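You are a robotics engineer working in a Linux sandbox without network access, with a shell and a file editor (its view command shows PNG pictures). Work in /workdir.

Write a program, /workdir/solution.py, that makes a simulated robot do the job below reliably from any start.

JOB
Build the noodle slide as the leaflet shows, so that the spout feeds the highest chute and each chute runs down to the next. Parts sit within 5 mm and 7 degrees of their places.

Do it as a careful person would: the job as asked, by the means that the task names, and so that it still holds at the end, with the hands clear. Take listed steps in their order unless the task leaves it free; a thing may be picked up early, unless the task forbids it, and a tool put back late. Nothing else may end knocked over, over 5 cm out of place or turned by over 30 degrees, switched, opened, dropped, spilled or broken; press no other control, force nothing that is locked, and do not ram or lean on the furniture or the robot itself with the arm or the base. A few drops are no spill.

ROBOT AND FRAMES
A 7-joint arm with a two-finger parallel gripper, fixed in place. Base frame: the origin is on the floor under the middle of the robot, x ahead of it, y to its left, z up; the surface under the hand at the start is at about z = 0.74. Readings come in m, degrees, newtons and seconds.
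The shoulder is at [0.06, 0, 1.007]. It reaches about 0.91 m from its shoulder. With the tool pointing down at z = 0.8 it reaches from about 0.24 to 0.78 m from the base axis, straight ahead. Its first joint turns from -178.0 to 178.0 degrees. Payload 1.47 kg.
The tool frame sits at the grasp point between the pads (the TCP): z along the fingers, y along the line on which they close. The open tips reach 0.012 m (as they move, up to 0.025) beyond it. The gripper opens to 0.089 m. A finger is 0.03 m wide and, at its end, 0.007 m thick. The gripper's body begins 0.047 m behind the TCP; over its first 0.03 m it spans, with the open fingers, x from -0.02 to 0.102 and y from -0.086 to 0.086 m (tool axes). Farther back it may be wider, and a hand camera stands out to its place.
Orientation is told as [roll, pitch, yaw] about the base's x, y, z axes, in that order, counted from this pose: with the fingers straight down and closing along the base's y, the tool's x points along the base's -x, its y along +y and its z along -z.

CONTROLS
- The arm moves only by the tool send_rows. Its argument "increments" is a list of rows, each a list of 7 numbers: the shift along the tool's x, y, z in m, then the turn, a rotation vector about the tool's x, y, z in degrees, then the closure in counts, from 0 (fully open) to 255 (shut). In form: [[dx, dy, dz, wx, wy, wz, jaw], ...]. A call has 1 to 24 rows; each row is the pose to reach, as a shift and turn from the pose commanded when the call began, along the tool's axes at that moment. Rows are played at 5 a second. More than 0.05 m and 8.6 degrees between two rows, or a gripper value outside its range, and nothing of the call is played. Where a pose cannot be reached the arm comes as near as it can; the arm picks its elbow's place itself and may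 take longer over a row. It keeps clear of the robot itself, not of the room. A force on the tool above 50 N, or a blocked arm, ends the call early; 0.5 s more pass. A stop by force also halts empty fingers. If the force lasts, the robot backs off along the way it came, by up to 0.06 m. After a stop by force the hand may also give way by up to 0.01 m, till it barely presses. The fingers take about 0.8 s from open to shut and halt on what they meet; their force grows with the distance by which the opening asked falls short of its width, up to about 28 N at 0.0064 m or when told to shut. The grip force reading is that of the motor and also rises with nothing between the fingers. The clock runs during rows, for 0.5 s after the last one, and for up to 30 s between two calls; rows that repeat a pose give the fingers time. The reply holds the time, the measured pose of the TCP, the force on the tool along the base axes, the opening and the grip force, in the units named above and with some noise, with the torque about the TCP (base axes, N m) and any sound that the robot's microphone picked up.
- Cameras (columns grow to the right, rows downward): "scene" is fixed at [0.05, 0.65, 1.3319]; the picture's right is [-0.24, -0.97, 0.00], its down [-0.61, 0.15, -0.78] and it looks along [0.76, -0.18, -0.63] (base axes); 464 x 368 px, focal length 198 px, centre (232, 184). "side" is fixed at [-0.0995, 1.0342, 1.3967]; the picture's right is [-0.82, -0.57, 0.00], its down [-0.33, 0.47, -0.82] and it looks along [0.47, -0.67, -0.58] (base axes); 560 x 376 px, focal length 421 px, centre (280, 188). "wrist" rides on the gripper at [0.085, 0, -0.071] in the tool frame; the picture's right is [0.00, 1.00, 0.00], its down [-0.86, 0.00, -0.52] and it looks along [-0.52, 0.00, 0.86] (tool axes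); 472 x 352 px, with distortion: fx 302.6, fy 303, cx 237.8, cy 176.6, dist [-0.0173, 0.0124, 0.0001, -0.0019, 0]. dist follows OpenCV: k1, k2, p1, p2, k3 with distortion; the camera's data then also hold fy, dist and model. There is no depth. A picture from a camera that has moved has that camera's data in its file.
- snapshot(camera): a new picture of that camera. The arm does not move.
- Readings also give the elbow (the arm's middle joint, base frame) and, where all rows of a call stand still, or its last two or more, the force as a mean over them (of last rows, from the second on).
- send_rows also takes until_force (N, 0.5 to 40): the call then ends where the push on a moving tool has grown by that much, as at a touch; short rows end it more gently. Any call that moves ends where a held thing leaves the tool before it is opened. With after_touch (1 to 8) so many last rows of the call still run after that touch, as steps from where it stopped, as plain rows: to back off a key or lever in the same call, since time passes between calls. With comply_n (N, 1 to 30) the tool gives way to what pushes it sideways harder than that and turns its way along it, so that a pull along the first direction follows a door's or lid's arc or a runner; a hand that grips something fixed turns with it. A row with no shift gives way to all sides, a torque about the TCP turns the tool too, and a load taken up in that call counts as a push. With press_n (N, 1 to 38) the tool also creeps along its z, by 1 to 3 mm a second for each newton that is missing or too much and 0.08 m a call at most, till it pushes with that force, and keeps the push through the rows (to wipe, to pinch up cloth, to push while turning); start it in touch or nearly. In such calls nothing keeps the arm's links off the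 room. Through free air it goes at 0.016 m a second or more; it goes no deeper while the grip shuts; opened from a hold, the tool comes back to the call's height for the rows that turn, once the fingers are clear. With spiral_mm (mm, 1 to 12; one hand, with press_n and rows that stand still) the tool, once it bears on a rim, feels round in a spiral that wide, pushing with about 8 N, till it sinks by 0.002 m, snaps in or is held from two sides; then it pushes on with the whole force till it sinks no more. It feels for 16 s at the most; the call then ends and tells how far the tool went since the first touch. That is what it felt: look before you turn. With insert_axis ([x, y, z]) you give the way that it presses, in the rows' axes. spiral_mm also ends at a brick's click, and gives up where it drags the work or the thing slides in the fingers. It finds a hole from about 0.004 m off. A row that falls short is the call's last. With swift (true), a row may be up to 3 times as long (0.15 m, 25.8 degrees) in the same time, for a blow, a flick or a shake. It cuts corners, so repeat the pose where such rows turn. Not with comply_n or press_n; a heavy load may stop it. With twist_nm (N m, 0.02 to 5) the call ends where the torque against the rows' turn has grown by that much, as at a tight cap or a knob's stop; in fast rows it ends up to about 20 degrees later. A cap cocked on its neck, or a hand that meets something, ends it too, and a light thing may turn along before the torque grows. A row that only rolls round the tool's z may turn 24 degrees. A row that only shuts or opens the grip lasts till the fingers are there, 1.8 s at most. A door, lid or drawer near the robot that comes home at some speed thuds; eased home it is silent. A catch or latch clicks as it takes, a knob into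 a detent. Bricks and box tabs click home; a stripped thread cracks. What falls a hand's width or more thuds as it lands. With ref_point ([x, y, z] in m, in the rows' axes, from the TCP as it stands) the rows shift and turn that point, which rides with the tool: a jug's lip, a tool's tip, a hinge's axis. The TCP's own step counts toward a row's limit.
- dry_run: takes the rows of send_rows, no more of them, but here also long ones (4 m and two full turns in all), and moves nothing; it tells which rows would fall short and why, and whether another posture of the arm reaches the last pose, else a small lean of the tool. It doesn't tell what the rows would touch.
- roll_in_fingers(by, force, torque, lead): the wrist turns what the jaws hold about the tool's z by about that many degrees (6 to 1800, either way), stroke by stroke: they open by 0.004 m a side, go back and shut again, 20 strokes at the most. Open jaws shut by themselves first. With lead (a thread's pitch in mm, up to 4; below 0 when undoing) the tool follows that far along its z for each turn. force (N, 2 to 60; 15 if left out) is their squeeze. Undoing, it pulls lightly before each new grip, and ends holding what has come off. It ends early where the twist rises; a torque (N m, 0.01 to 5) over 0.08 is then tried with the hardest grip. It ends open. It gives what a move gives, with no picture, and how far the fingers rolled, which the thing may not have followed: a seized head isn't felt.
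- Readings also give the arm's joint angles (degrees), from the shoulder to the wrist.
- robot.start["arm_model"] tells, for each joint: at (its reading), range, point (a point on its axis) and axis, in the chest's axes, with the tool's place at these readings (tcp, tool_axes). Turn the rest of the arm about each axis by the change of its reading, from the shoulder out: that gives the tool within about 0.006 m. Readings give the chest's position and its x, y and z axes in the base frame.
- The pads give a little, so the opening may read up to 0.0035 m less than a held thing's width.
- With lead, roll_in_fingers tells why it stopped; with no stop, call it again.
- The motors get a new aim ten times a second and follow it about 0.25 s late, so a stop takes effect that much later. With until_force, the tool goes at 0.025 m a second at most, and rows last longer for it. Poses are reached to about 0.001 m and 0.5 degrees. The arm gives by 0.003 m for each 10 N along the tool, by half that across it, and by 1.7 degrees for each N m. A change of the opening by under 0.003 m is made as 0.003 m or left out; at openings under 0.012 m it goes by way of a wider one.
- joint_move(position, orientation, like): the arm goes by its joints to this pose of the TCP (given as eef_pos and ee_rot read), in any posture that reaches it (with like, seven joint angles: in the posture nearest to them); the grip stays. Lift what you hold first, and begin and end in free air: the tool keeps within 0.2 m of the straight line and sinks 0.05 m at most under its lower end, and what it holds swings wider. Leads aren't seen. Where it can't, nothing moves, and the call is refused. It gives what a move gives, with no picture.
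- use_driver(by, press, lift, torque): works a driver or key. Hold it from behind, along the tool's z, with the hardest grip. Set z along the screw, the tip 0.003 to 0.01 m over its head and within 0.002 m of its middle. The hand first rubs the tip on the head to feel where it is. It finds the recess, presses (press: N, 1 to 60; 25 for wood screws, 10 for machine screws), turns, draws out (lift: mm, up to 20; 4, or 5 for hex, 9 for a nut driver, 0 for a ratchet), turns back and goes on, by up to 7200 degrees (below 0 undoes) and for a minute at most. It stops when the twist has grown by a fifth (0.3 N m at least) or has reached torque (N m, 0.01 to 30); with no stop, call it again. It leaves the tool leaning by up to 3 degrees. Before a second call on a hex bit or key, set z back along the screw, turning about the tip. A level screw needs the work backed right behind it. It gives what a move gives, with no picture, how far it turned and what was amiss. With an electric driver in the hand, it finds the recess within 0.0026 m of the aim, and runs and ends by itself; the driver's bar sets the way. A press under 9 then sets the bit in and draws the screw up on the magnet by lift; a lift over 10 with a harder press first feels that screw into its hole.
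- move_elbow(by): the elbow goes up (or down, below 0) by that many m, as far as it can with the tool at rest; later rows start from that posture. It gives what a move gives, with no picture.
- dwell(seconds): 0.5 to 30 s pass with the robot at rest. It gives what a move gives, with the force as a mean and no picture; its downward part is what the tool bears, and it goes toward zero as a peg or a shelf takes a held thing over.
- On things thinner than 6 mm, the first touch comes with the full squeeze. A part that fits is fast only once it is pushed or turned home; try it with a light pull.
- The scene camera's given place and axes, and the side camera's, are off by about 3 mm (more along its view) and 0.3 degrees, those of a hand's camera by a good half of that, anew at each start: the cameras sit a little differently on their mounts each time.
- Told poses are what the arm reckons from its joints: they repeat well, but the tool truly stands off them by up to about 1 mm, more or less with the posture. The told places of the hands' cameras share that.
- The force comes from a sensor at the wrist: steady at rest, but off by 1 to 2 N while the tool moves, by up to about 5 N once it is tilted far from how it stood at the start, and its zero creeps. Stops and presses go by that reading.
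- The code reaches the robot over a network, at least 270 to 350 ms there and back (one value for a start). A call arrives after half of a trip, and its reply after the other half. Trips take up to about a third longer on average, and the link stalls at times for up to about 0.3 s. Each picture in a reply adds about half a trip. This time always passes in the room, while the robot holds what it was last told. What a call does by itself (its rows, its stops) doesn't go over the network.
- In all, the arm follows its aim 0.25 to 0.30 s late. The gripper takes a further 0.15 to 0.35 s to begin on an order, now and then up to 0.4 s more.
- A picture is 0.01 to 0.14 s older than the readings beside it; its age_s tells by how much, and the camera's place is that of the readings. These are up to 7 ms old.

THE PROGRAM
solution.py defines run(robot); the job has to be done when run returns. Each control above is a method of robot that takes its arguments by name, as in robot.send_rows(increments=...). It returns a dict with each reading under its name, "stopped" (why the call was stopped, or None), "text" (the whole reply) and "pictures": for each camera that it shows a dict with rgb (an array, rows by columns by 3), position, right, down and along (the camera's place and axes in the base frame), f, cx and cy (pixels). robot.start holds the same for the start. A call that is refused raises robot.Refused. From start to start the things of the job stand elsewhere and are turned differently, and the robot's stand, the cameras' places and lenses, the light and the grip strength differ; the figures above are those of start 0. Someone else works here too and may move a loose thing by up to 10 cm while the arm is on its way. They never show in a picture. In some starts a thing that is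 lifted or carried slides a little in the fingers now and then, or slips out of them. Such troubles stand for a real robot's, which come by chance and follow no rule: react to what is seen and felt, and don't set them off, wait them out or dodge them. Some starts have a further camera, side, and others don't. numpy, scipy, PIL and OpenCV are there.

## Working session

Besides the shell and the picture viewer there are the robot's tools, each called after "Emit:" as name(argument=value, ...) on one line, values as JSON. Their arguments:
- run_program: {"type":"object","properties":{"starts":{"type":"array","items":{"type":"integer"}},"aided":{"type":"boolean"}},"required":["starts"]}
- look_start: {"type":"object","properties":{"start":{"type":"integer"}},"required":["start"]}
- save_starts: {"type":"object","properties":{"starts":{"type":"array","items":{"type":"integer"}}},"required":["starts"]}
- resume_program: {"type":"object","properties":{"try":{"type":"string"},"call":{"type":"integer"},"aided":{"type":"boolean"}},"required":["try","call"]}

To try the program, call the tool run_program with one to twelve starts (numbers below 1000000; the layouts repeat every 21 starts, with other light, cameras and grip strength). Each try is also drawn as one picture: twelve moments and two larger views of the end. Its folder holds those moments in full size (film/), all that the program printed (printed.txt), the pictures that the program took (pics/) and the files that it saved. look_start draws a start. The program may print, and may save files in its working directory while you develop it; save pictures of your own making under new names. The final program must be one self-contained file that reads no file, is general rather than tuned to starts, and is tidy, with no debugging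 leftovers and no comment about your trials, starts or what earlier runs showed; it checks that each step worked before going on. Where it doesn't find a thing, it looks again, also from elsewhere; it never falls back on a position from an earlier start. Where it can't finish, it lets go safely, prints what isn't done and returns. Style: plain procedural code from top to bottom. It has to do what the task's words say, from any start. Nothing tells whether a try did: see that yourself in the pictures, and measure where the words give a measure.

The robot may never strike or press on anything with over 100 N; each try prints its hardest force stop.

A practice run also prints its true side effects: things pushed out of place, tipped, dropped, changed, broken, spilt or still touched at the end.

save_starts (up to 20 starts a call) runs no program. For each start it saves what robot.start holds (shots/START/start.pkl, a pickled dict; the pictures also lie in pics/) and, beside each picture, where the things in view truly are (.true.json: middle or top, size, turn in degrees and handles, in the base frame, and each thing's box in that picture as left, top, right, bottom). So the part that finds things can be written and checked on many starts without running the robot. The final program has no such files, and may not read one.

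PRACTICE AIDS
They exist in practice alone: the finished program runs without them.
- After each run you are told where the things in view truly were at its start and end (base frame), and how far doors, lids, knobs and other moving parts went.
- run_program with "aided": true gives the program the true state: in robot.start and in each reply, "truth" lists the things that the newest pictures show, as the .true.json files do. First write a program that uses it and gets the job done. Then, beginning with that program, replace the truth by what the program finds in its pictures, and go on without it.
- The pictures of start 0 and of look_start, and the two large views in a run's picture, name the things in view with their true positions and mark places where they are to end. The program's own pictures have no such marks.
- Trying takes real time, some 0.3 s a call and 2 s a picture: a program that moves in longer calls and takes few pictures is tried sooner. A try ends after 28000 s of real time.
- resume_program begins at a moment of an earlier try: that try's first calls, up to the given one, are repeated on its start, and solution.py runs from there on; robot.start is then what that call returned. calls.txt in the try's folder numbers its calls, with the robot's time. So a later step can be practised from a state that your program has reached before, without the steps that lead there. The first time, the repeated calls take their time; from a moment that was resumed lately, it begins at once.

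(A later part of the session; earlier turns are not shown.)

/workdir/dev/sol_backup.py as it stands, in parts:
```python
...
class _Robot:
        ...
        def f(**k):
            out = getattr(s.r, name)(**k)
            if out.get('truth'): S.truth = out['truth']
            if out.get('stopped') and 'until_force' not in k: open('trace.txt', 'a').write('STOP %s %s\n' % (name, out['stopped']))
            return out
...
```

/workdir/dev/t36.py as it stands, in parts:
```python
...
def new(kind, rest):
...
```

Emit:
run_program(starts=[201,202,203,204,205,206,207,208,209,210,211,212], aided=false)

```text
start 201: the program ran to its end; ended at 806 s after 425 calls; force stops 0; side effects: none; picture: runs/032_start201/film.png
truly, at the start (base frame, m): short post middle [0.747, 0.057, 0.772], turned 143.0 degrees; bamboo chute middle [0.494, 0.26, 0.766], turned 62.0 degrees; medium post middle [0.527, -0.287, 0.794], turned -131.0 degrees; bamboo chute middle [0.633, 0.239, 0.766], turned -81.0 degrees; tall post middle [0.588, -0.316, 0.815], turned -130.0 degrees; bamboo chute middle [0.796, 0.25, 0.766], turned -17.0 degrees; noodle strainer middle [0.406, 0.039, 0.764], turned 75.0 degrees; water pump middle [0.416, -0.26, 0.767], turned -178.0 degrees; riser pipe middle [0.67, -0.341, 0.823], turned 120.0 degrees; spout head middle [0.415, -0.168, 0.756], turned -82.0 degrees; slide basin middle [0.595, -0.025, 0.755], turned -90.0 degrees; plain divider middle [0.404, 0.442, 0.759], turned -90.0 degrees; short divider middle [0.44, 0.442, 0.759], turned -90.0 degrees; long divider middle [0.476, 0.442, 0.759], turned -90.0 degrees; divider stand middle [0.44, 0.442, 0.746], turned -90.0 degrees; chopstick case middle [0.54, 0.442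, 0.751], turned -90.0 degrees
truly, at the end (base frame, m): short post middle [0.527, -0.055, 0.785], turned 0.0 degrees; bamboo chute middle [0.527, -0.055, 0.829], turned 90.0 degrees; medium post middle [0.605, -0.105, 0.806], turned -90.0 degrees; bamboo chute middle [0.606, -0.105, 0.872], turned 180.0 degrees; tall post middle [0.66, -0.025, 0.828], turned -89.0 degrees; bamboo chute middle [0.66, -0.024, 0.915], turned -90.0 degrees; noodle strainer middle [0.538, 0.035, 0.771], turned 162.0 degrees; water pump middle [0.66, 0.077, 0.774], turned 180.0 degrees; riser pipe middle [0.659, 0.076, 0.87], turned 180.0 degrees; spout head middle [0.66, 0.059, 0.955], turned -90.0 degrees; slide basin middle [0.595, -0.025, 0.755], turned -90.0 degrees; leaflet middle [0.898, -0.057, 0.873], turned -89.0 degrees; plate hoop middle [0.638, -0.465, 0.776], turned -180.0 degrees; plate hoop middle [0.69, -0.465, 0.776], turned -180.0 degrees; plate hoop middle [0.586, -0.465, 0.776], turned -180.0 degrees; plate hoop middle [0.534, -0.465, 0.776], turned -180.0 degrees
the part slipped out of the fingers
the noodle slide is built

start 202: the program ran to its end; ended at 666 s after 362 calls; force stops 0; side effects: none; picture: runs/032_start202/film.png
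truly, at the start (base frame, m): short post middle [0.227, 0.17, 0.772], turned 30.0 degrees; bamboo chute middle [0.355, 0.682, 0.766], turned -88.0 degrees; medium post middle [0.371, 0.232, 0.794], turned -135.0 degrees; bamboo chute middle [0.269, 0.729, 0.766], turned 90.0 degrees; tall post middle [0.713, 0.215, 0.815], turned -2.0 degrees; bamboo chute middle [0.49, 0.677, 0.766], turned 59.0 degrees; noodle strainer middle [0.251, 0.531, 0.764], turned 6.0 degrees; water pump middle [0.3, 0.208, 0.767], turned 51.0 degrees; riser pipe middle [0.485, 0.116, 0.823], turned -43.0 degrees; spout head middle [0.26, 0.395, 0.756], turned 67.0 degrees; plate hoop middle [0.384, -0.015, 0.776], turned -180.0 degrees; plate hoop middle [0.436, -0.015, 0.776], turned -180.0 degrees; plate hoop middle [0.332, -0.015, 0.776], turned -180.0 degrees; plate hoop middle [0.488, -0.015, 0.776], turned -180.0 degrees; plate hoop middle [0.28, -0.015, 0.776], turned -180.0 degrees; plate hoop middle [0.54, -0.015, 0.776], turned -180.0 degrees
truly, at the end (base frame, m): short post middle [0.377, 0.395, 0.785], turned 0.0 degrees; bamboo chute middle [0.377, 0.395, 0.829], turned 90.0 degrees; medium post middle [0.455, 0.345, 0.806], turned 180.0 degrees; bamboo chute middle [0.456, 0.345, 0.872], turned 180.0 degrees; tall post middle [0.51, 0.425, 0.828], turned 90.0 degrees; bamboo chute middle [0.51, 0.426, 0.915], turned -89.0 degrees; noodle strainer middle [0.387, 0.485, 0.771], turned -86.0 degrees; water pump middle [0.509, 0.526, 0.774], turned 90.0 degrees; riser pipe middle [0.509, 0.526, 0.87], turned -90.0 degrees; spout head middle [0.509, 0.508, 0.955], turned -89.0 degrees; slide basin middle [0.445, 0.425, 0.755], turned -90.0 degrees; leaflet middle [0.737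, 0.497, 0.873], turned -95.0 degrees; plate hoop middle [0.54, -0.015, 0.776], turned -180.0 degrees; plate hoop middle [0.488, -0.015, 0.776], turned -180.0 degrees
the noodle slide is built

start 203: the program ran to its end; ended at 706 s after 382 calls; force stops 0; side effects: none; picture: runs/032_start203/film.png
truly, at the start (base frame, m): short post middle [0.312, 0.23, 0.772], turned 158.0 degrees; bamboo chute middle [0.29, 0.645, 0.766], turned -179.0 degrees; medium post middle [0.499, 0.219, 0.794], turned 96.0 degrees; bamboo chute middle [0.427, 0.7, 0.766], turned 96.0 degrees; tall post middle [0.285, 0.419, 0.815], turned 164.0 degrees; bamboo chute middle [0.601, 0.688, 0.766], turned 33.0 degrees; noodle strainer middle [0.254, 0.552, 0.764], turned 11.0 degrees; water pump middle [0.592, 0.115, 0.767], turned -19.0 degrees; riser pipe middle [0.367, 0.182, 0.823], turned 176.0 degrees; spout head middle [0.226, 0.326, 0.756], turned 13.0 degrees; plate hoop middle [0.28, -0.015, 0.776], turned -180.0 degrees; plate hoop middle [0.332, -0.015, 0.776], turned -180.0 degrees; slide basin middle [0.445, 0.425, 0.755], turned -90.0 degrees; plate hoop middle [0.384, -0.015, 0.776], turned -180.0 degrees; plate hoop middle [0.436, -0.015, 0.776], turned -180.0 degrees; plate hoop middle [0.488, -0.015, 0.776], turned -180.0 degrees
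truly, at the end (base frame, m): short post middle [0.377, 0.395, 0.785], turned 90.0 degrees; bamboo chute middle [0.377, 0.394, 0.829], turned 90.0 degrees; medium post middle [0.455, 0.345, 0.806], turned 90.0 degrees; bamboo chute middle [0.457, 0.345, 0.872], turned -180.0 degrees; tall post middle [0.51, 0.425, 0.828], turned -179.0 degrees; bamboo chute middle [0.51, 0.426, 0.915], turned -91.0 degrees; noodle strainer middle [0.386, 0.485, 0.771], turned -83.0 degrees; water pump middle [0.51, 0.527, 0.774], turned 0.0 degrees; riser pipe middle [0.51, 0.527, 0.87], turned 90.0 degrees; spout head middle [0.51, 0.509, 0.955], turned -90.0 degrees; slide basin middle [0.445, 0.425, 0.755], turned -90.0 degrees; plate hoop middle [0.436, -0.015, 0.776], turned -180.0 degrees; plate hoop middle [0.384, -0.015, 0.776], turned -180.0 degrees; plate hoop middle [0.488, -0.015, 0.776], turned -180.0 degrees; plate hoop middle [0.332, -0.015, 0.776], turned -180.0 degrees; plate hoop middle [0.54, -0.015, 0.776], turned -180.0 degrees
the noodle slide is built

start 204: the program ran to its end; ended at 798 s after 423 calls; force stops 0; side effects: none; picture: runs/032_start204/film.png
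truly, at the start (base frame, m): short post middle [0.594, 0.151, 0.772], turned -139.0 degrees; bamboo chute middle [0.466, 0.64, 0.766], turned -94.0 degrees; medium post middle [0.461, 0.126, 0.794], turned 29.0 degrees; bamboo chute middle [0.573, 0.652, 0.766], turned -59.0 degrees; tall post middle [0.68, 0.158, 0.815], turned 99.0 degrees; bamboo chute middle [0.677, 0.622, 0.766], turned -92.0 degrees; noodle strainer middle [0.379, 0.595, 0.764], turned -63.0 degrees; water pump middle [0.403, 0.223, 0.767], turned -7.0 degrees; riser pipe middle [0.641, 0.069, 0.823], turned -77.0 degrees; spout head middle [0.433, 0.439, 0.756], turned 157.0 degrees; plate hoop middle [0.43, -0.065, 0.776], turned -180.0 degrees; plate hoop middle [0.482, -0.065, 0.776], turned -180.0 degrees; plate hoop middle [0.534, -0.065, 0.776], turned -180.0 degrees; peg tip middle [0.425, -0.19, 0.751], turned 90.0 degrees; plate hoop middle [0.586, -0.065, 0.776], turned -180.0 degrees; peg tip middle [0.425, -0.245, 0.751], turned 90.0 degrees
truly, at the end (base frame, m): short post middle [0.527, 0.345, 0.785], turned -90.0 degrees; bamboo chute middle [0.527, 0.345, 0.829], turned 90.0 degrees; medium post middle [0.605, 0.295, 0.806], turned 0.0 degrees; bamboo chute middle [0.606, 0.295, 0.872], turned 180.0 degrees; tall post middle [0.66, 0.375, 0.828], turned -179.0 degrees; bamboo chute middle [0.66, 0.376, 0.915], turned -90.0 degrees; noodle strainer middle [0.538, 0.436, 0.771], turned -63.0 degrees; water pump middle [0.66, 0.476, 0.774], turned 180.0 degrees; riser pipe middle [0.66, 0.476, 0.87], turned -179.0 degrees; spout head middle [0.66, 0.458, 0.955], turned -90.0 degrees; slide basin middle [0.595, 0.375, 0.755], turned -90.0 degrees; plate hoop middle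 [0.482, -0.065, 0.776], turned -180.0 degrees; plate hoop middle [0.534, -0.065, 0.776], turned -180.0 degrees; plate hoop middle [0.43, -0.065, 0.776], turned -180.0 degrees; plate hoop middle [0.586, -0.065, 0.776], turned -180.0 degrees
the part slipped out of the fingers
the noodle slide is built

start 205: the program ran to its end; ended at 891 s after 475 calls; force stops 0; side effects: none; picture: runs/032_start205/film.png
truly, at the start (base frame, m): short post middle [0.491, 0.204, 0.772], turned -99.0 degrees; bamboo chute middle [0.382, 0.672, 0.766], turned 98.0 degrees; medium post middle [0.624, 0.219, 0.794], turned 179.0 degrees; bamboo chute middle [0.473, 0.703, 0.766], turned -91.0 degrees; tall post middle [0.617, 0.111, 0.815], turned -37.0 degrees; bamboo chute middle [0.609, 0.684, 0.766], turned 177.0 degrees; noodle strainer middle [0.322, 0.503, 0.764], turned 129.0 degrees; water pump middle [0.337, 0.23, 0.767], turned 68.0 degrees; riser pipe middle [0.299, 0.399, 0.823], turned -161.0 degrees; spout head middle [0.318, 0.131, 0.756], turned -179.0 degrees; plate hoop middle [0.434, -0.015, 0.776], turned -180.0 degrees; plate hoop middle [0.486, -0.015, 0.776], turned -180.0 degrees; plate hoop middle [0.382, -0.015, 0.776], turned -180.0 degrees; plate hoop middle [0.538, -0.015, 0.776], turned -180.0 degrees; plate hoop middle [0.33, -0.015, 0.776], turned -180.0 degrees; plate hoop middle [0.59, -0.015, 0.776], turned -180.0 degrees
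truly, at the end (base frame, m): short post middle [0.427, 0.395, 0.785], turned 0.0 degrees; bamboo chute middle [0.427, 0.394, 0.829], turned 90.0 degrees; medium post middle [0.505, 0.345, 0.806], turned -180.0 degrees; bamboo chute middle [0.506, 0.345, 0.872], turned -180.0 degrees; tall post middle [0.56, 0.425, 0.828], turned 0.0 degrees; bamboo chute middle [0.56, 0.427, 0.915], turned -90.0 degrees; noodle strainer middle [0.436, 0.485, 0.771], turned 43.0 degrees; water pump middle [0.56, 0.526, 0.774], turned -180.0 degrees; riser pipe middle [0.56, 0.526, 0.87], turned -180.0 degrees; spout head middle [0.56, 0.508, 0.955], turned -90.0 degrees; slide basin middle [0.495, 0.425, 0.755], turned -90.0 degrees; leaflet middle [0.764, 0.378, 0.873], turned -89.0 degrees
the part slipped out of the fingers
the noodle slide is built

start 206: the program ran to its end; ended at 651 s after 361 calls; force stops 0; side effects: none; picture: runs/032_start206/film.png
truly, at the start (base frame, m): short post middle [0.253, -0.448, 0.772], turned -105.0 degrees; bamboo chute middle [0.572, -0.135, 0.766], turned -140.0 degrees; medium post middle [0.386, -0.47, 0.794], turned 171.0 degrees; bamboo chute middle [0.738, -0.152, 0.766], turned -49.0 degrees; tall post middle [0.475, -0.516, 0.815], turned -153.0 degrees; bamboo chute middle [0.861, -0.23, 0.766], turned -134.0 degrees; noodle strainer middle [0.691, -0.008, 0.764], turned -164.0 degrees; water pump middle [0.445, -0.264, 0.767], turned -65.0 degrees; riser pipe middle [0.383, -0.623, 0.823], turned 111.0 degrees; spout head middle [0.32, -0.392, 0.756], turned -175.0 degrees; plate hoop middle [0.187, -0.562, 0.776], turned 135.0 degrees; slide basin middle [0.615, -0.368, 0.755], turned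 -135.0 degrees; plate hoop middle [0.224, -0.599, 0.776], turned 135.0 degrees; plate hoop middle [0.261, -0.636, 0.776], turned 135.0 degrees
truly, at the end (base frame, m): short post middle [0.546, -0.341, 0.785], turned -45.0 degrees; bamboo chute middle [0.545, -0.342, 0.829], turned 45.0 degrees; medium post middle [0.565, -0.431, 0.806], turned -135.0 degrees; bamboo chute middle [0.566, -0.432, 0.872], turned 135.0 degrees; tall post middle [0.661, -0.414, 0.828], turned -136.0 degrees; bamboo chute middle [0.662, -0.413, 0.915], turned -135.0 degrees; noodle strainer middle [0.616, -0.284, 0.771], turned -74.0 degrees; water pump middle [0.732, -0.342, 0.774], turned -45.0 degrees; riser pipe middle [0.732, -0.342, 0.87], turned 135.0 degrees; spout head middle [0.72, -0.355, 0.955], turned -135.0 degrees; slide basin middle [0.615, -0.368, 0.755], turned -135.0 degrees; leaflet middle [0.834, -0.534, 0.873], turned -140.0 degrees
the noodle slide is built

start 207: the program ran to its end; ended at 648 s after 350 calls; force stops 0; side effects: none; picture: runs/032_start207/film.png
truly, at the start (base frame, m): short post middle [0.349, 0.458, 0.772], turned -36.0 degrees; bamboo chute middle [0.396, 0.688, 0.766], turned 88.0 degrees; medium post middle [0.568, 0.223, 0.794], turned -121.0 degrees; bamboo chute middle [0.461, 0.701, 0.766], turned -92.0 degrees; tall post middle [0.667, 0.105, 0.815], turned -169.0 degrees; bamboo chute middle [0.547, 0.702, 0.766], turned -76.0 degrees; noodle strainer middle [0.313, 0.642, 0.764], turned -25.0 degrees; water pump middle [0.387, 0.181, 0.767], turned 112.0 degrees; riser pipe middle [0.286, 0.337, 0.823], turned -174.0 degrees; spout head middle [0.404, 0.095, 0.756], turned 157.0 degrees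; plate hoop middle [0.382, -0.015, 0.776], turned 180.0 degrees; plate hoop middle [0.434, -0.015, 0.776], turned 180.0 degrees; plate hoop middle [0.33, -0.015, 0.776], turned 180.0 degrees; plate hoop middle [0.486, -0.015, 0.776], turned 180.0 degrees; plate hoop middle [0.538, -0.015, 0.776], turned 180.0 degrees; plate hoop middle [0.59, -0.015, 0.776], turned 180.0 degrees
truly, at the end (base frame, m): short post middle [0.427, 0.395, 0.785], turned 180.0 degrees; bamboo chute middle [0.427, 0.394, 0.829], turned 90.0 degrees; medium post middle [0.505, 0.345, 0.806], turned -89.0 degrees; bamboo chute middle [0.506, 0.345, 0.872], turned -180.0 degrees; tall post middle [0.56, 0.425, 0.828], turned -89.0 degrees; bamboo chute middle [0.56, 0.426, 0.915], turned -90.0 degrees; noodle strainer middle [0.438, 0.485, 0.771], turned -24.0 degrees; water pump middle [0.56, 0.526, 0.774], turned 0.0 degrees; riser pipe middle [0.56, 0.526, 0.87], turned -180.0 degrees; spout head middle [0.56, 0.508, 0.955], turned -90.0 degrees; leaflet middle [0.758, 0.421, 0.873], turned -99.0 degrees; slide basin middle [0.495, 0.425, 0.755], turned -90.0 degrees; plate hoop middle [0.59, -0.015, 0.776], turned 180.0 degrees; plate hoop middle [0.538, -0.015, 0.776], turned 180.0 degrees
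the noodle slide is built

start 208: the program ran to its end; ended at 892 s after 472 calls; force stops 0; side effects: none; picture: runs/032_start208/film.png
truly, at the start (base frame, m): short post middle [0.42, 0.071, 0.772], turned 133.0 degrees; bamboo chute middle [0.431, 0.601, 0.766], turned 77.0 degrees; medium post middle [0.548, 0.113, 0.794], turned 20.0 degrees; bamboo chute middle [0.568, 0.646, 0.766], turned 96.0 degrees; tall post middle [0.642, 0.173, 0.815], turned -160.0 degrees; bamboo chute middle [0.671, 0.619, 0.766], turned 121.0 degrees; noodle strainer middle [0.424, 0.37, 0.764], turned 177.0 degrees; water pump middle [0.405, 0.175, 0.767], turned -92.0 degrees; riser pipe middle [0.559, 0.199, 0.823], turned 98.0 degrees; spout head middle [0.418, 0.272, 0.756], turned 120.0 degrees; plate hoop middle [0.482, -0.065, 0.776], turned -180.0 degrees; plate hoop middle [0.43, -0.065, 0.776], turned -180.0 degrees; plate hoop middle [0.534, -0.065, 0.776], turned -180.0 degrees; plate hoop middle [0.586, -0.065, 0.776], turned -180.0 degrees; plate hoop middle [0.638, -0.065, 0.776], turned -180.0 degrees; peg tip middle [0.425, -0.19, 0.751], turned 90.0 degrees
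truly, at the end (base frame, m): short post middle [0.526, 0.345, 0.785], turned -180.0 degrees; bamboo chute middle [0.526, 0.344, 0.829], turned 90.0 degrees; medium post middle [0.604, 0.295, 0.806], turned 90.0 degrees; bamboo chute middle [0.606, 0.295, 0.872], turned -180.0 degrees; tall post middle [0.66, 0.375, 0.828], turned 90.0 degrees; bamboo chute middle [0.66, 0.376, 0.915], turned -90.0 degrees; noodle strainer middle [0.536, 0.435, 0.771], turned -96.0 degrees; water pump middle [0.659, 0.476, 0.774], turned 0.0 degrees; riser pipe middle [0.659, 0.476, 0.87], turned 179.0 degrees; spout head middle [0.659, 0.458, 0.955], turned -91.0 degrees; slide basin middle [0.595, 0.375, 0.755], turned -90.0 degrees; plate hoop middle [0.482, -0.065, 0.776], turned -180.0 degrees; plate hoop middle [0.534, -0.065, 0.776], turned -180.0 degrees; plate hoop middle [0.43, -0.065, 0.776], turned -180.0 degrees; plate hoop middle [0.586, -0.065, 0.776], turned -180.0 degrees
the chute is not where it was
no way to put down the chute
the noodle slide is built

start 209: the program ran to its end; ended at 660 s after 355 calls; force stops 0; side effects: none; picture: runs/032_start209/film.png
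truly, at the start (base frame, m): short post middle [0.571, 0.02, 0.772], turned -83.0 degrees; bamboo chute middle [0.367, 0.634, 0.766], turned 87.0 degrees; medium post middle [0.561, 0.099, 0.794], turned 24.0 degrees; bamboo chute middle [0.46, 0.646, 0.766], turned -83.0 degrees; tall post middle [0.327, 0.108, 0.815], turned 180.0 degrees; bamboo chute middle [0.644, 0.648, 0.766], turned 176.0 degrees; noodle strainer middle [0.299, 0.474, 0.764], turned 23.0 degrees; water pump middle [0.479, 0.125, 0.767], turned -177.0 degrees; riser pipe middle [0.401, 0.17, 0.823], turned -80.0 degrees; spout head middle [0.319, 0.181, 0.756], turned 122.0 degrees
truly, at the end (base frame, m): short post middle [0.427, 0.345, 0.785], turned 0.0 degrees; bamboo chute middle [0.427, 0.344, 0.829], turned 90.0 degrees; medium post middle [0.505, 0.295, 0.806], turned 89.0 degrees; bamboo chute middle [0.506, 0.295, 0.872], turned 180.0 degrees; tall post middle [0.56, 0.375, 0.828], turned 180.0 degrees; bamboo chute middle [0.56, 0.376, 0.915], turned -89.0 degrees; noodle strainer middle [0.437, 0.434, 0.771], turned 24.0 degrees; water pump middle [0.559, 0.477, 0.774], turned -180.0 degrees; riser pipe middle [0.56, 0.477, 0.87], turned 180.0 degrees; spout head middle [0.56, 0.459, 0.955], turned -90.0 degrees; leaflet middle [0.782, 0.362, 0.873], turned -83.0 degrees; slide basin middle [0.495, 0.375, 0.755], turned -90.0 degrees; plate hoop middle [0.59, -0.065, 0.776], turned -180.0 degrees; plate hoop middle [0.538, -0.065, 0.776], turned -180.0 degrees
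the noodle slide is built

start 210: the program ran to its end; ended at 693 s after 379 calls; force stops 0; side effects: none; picture: runs/032_start210/film.png
truly, at the start (base frame, m): short post middle [0.636, 0.111, 0.772], turned -49.0 degrees; bamboo chute middle [0.325, 0.698, 0.766], turned -62.0 degrees; medium post middle [0.337, 0.078, 0.794], turned 129.0 degrees; bamboo chute middle [0.482, 0.619, 0.766], turned -7.0 degrees; tall post middle [0.513, 0.139, 0.815], turned 102.0 degrees; bamboo chute middle [0.55, 0.718, 0.766], turned -21.0 degrees; noodle strainer middle [0.332, 0.206, 0.764], turned -155.0 degrees; water pump middle [0.51, 0.217, 0.767], turned -139.0 degrees; riser pipe middle [0.438, 0.118, 0.823], turned 2.0 degrees; spout head middle [0.332, 0.4, 0.756], turned -176.0 degrees; plate hoop middle [0.382, -0.015, 0.776], turned -180.0 degrees; plate hoop middle [0.33, -0.015, 0.776], turned -180.0 degrees; plate hoop middle [0.434, -0.015, 0.776], turned -180.0 degrees; plate hoop middle [0.486, -0.015, 0.776], turned -180.0 degrees; plate hoop middle [0.538, -0.015, 0.776], turned -180.0 degrees; slide basin middle [0.495, 0.425, 0.755], turned -90.0 degrees
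truly, at the end (base frame, m): short post middle [0.427, 0.395, 0.785], turned -90.0 degrees; bamboo chute middle [0.427, 0.394, 0.829], turned 90.0 degrees; medium post middle [0.505, 0.345, 0.806], turned -179.0 degrees; bamboo chute middle [0.506, 0.345, 0.872], turned -180.0 degrees; tall post middle [0.56, 0.425, 0.828], turned 90.0 degrees; bamboo chute middle [0.559, 0.426, 0.915], turned -90.0 degrees; noodle strainer middle [0.437, 0.486, 0.771], turned -66.0 degrees; water pump middle [0.56, 0.527, 0.774], turned 0.0 degrees; riser pipe middle [0.56, 0.527, 0.87], turned 90.0 degrees; spout head middle [0.56, 0.508, 0.955], turned -90.0 degrees; leaflet middle [0.786, 0.324, 0.873], turned -88.0 degrees; slide basin middle [0.495, 0.425, 0.755], turned -90.0 degrees; plate hoop middle [0.59, -0.015, 0.776], turned -180.0 degrees
the noodle slide is built

start 211: the program ran to its end; ended at 857 s after 470 calls; force stops 0; side effects: none; picture: runs/032_start211/film.png
truly, at the start (base frame, m): short post middle [0.637, 0.361, 0.772], turned -99.0 degrees; bamboo chute middle [0.383, 0.617, 0.766], turned -92.0 degrees; medium post middle [0.34, 0.242, 0.794], turned 119.0 degrees; bamboo chute middle [0.314, 0.595, 0.766], turned -86.0 degrees; tall post middle [0.325, 0.1, 0.815], turned -66.0 degrees; bamboo chute middle [0.529, 0.615, 0.766], turned 169.0 degrees; noodle strainer middle [0.335, 0.342, 0.764], turned 119.0 degrees; water pump middle [0.544, 0.056, 0.767], turned -69.0 degrees; riser pipe middle [0.605, 0.166, 0.823], turned -83.0 degrees; spout head middle [0.332, 0.177, 0.756], turned 4.0 degrees; slide basin middle [0.495, 0.375, 0.755], turned -90.0 degrees
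truly, at the end (base frame, m): short post middle [0.427, 0.345, 0.785], turned -90.0 degrees; bamboo chute middle [0.506, 0.295, 0.872], turned 180.0 degrees; medium post middle [0.505, 0.295, 0.806], turned 88.0 degrees; bamboo chute middle [0.427, 0.344, 0.829], turned 90.0 degrees; tall post middle [0.56, 0.375, 0.828], turned -91.0 degrees; bamboo chute middle [0.56, 0.376, 0.915], turned -90.0 degrees; noodle strainer middle [0.437, 0.435, 0.771], turned 25.0 degrees; water pump middle [0.56, 0.476, 0.774], turned -90.0 degrees; riser pipe middle [0.56, 0.476, 0.87], turned 180.0 degrees; spout head middle [0.56, 0.458, 0.955], turned -90.0 degrees; slide basin middle [0.495, 0.375, 0.755], turned -90.0 degrees; leaflet middle [0.785, 0.359, 0.873], turned -92.0 degrees; chopstick case middle [0.44, 0.842, 0.751], turned -90.0 degrees
the part slipped out of the fingers
the noodle slide is built

start 212: the program ran to its end; ended at 639 s after 351 calls; force stops 0; side effects: none; picture: runs/032_start212/film.png
truly, at the start (base frame, m): short post middle [0.284, -0.098, 0.772], turned -41.0 degrees; bamboo chute middle [0.606, 0.172, 0.766], turned 13.0 degrees; medium post middle [0.486, -0.272, 0.794], turned 118.0 degrees; bamboo chute middle [0.764, 0.147, 0.766], turned -114.0 degrees; tall post middle [0.519, -0.377, 0.815], turned 94.0 degrees; bamboo chute middle [0.877, 0.053, 0.766], turned 154.0 degrees; noodle strainer middle [0.515, 0.086, 0.764], turned -160.0 degrees; water pump middle [0.357, -0.125, 0.767], turned -5.0 degrees; riser pipe middle [0.407, -0.327, 0.823], turned -177.0 degrees; spout head middle [0.444, 0.021, 0.756], turned -51.0 degrees; plate hoop middle [0.298, -0.39, 0.776], turned 135.0 degrees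; plate hoop middle [0.261, -0.353, 0.776], turned 135.0 degrees; plate hoop middle [0.334, -0.426, 0.776], turned 135.0 degrees; plate hoop middle [0.224, -0.316, 0.776], turned 135.0 degrees; plate hoop middle [0.371, -0.463, 0.776], turned 135.0 degrees; plate hoop middle [0.187, -0.279, 0.776], turned 135.0 degrees
truly, at the end (base frame, m): short post middle [0.546, -0.058, 0.785], turned -45.0 degrees; bamboo chute middle [0.545, -0.058, 0.829], turned 45.0 degrees; medium post middle [0.565, -0.148, 0.806], turned 134.0 degrees; bamboo chute middle [0.567, -0.149, 0.872], turned 135.0 degrees; tall post middle [0.661, -0.131, 0.828], turned 136.0 degrees; bamboo chute middle [0.662, -0.13, 0.915], turned -135.0 degrees; noodle strainer middle [0.617, -0.002, 0.771], turned 107.0 degrees; water pump middle [0.733, -0.059, 0.774], turned 45.0 degrees; riser pipe middle [0.733, -0.059, 0.87], turned 136.0 degrees; spout head middle [0.72, -0.072, 0.955], turned -135.0 degrees; slide basin middle [0.615, -0.085, 0.755], turned -135.0 degrees; leaflet middle [0.802, -0.289, 0.873], turned -130.0 degrees; chopstick case middle [0.907, 0.284, 0.751], turned -135.0 degrees; long divider middle [0.861, 0.329, 0.759], turned -135.0 degrees
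the noodle slide is built
```

View /workdir/runs/032_start211/film.png

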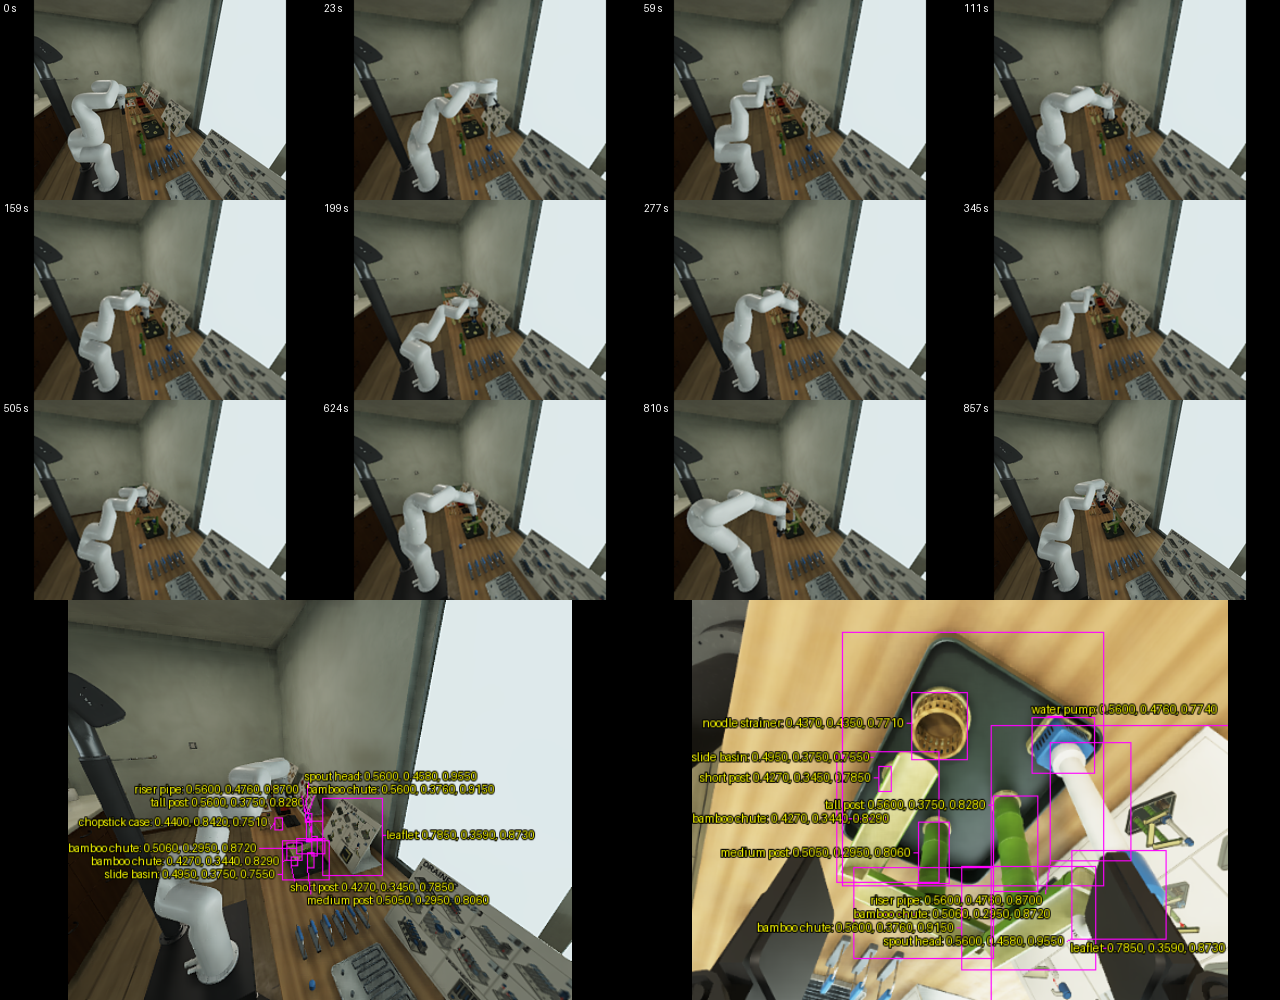

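```bash
cd /workdir; ls runs/032_start211 runs/032_start211/film; ls runs/032_start211/pics | tail -3; cat runs/032_start211/printed.txt
```

```text
runs/032_start211:
calls.txt
film
film.png
pics
printed.txt
solution.py

runs/032_start211/film:
00_0s.png
01_23s.png
02_59s.png
03_111s.png
04_159s.png
05_199s.png
06_277s.png
07_345s.png
08_505s.png
09_624s.png
10_810s.png
11_857s.png
516_wrist.png
520_wrist.json
520_wrist.png
the part slipped out of the fingers
the noodle slide is built
```

```bash
cd /workdir; cat > dev/last.py <<'E'
import sys,glob,numpy as np
from PIL import Image,ImageDraw
runs=sorted(glob.glob('/workdir/runs/'+sys.argv[1]+'_start*')); W,H=400,298
M=Image.new('RGB',(4*W,((len(runs)+3)//4)*H))
for k,r in enumerate(runs):
    p=sorted(glob.glob(r+'/pics/*_wrist.png'),key=lambda f:int(f.split('/')[-1].split('_')[0]))[int(sys.argv[2])]
    im=Image.open(p).convert('RGB').resize((W,H),Image.LANCZOS); ImageDraw.Draw(im).text((4,4),r.split('start')[-1],fill=(255,0,0)); M.paste(im,(k%4*W,k//4*H))
M.save('/workdir/v/a.png')
E
python dev/last.py 032 -5
```

```text
(no output)
```

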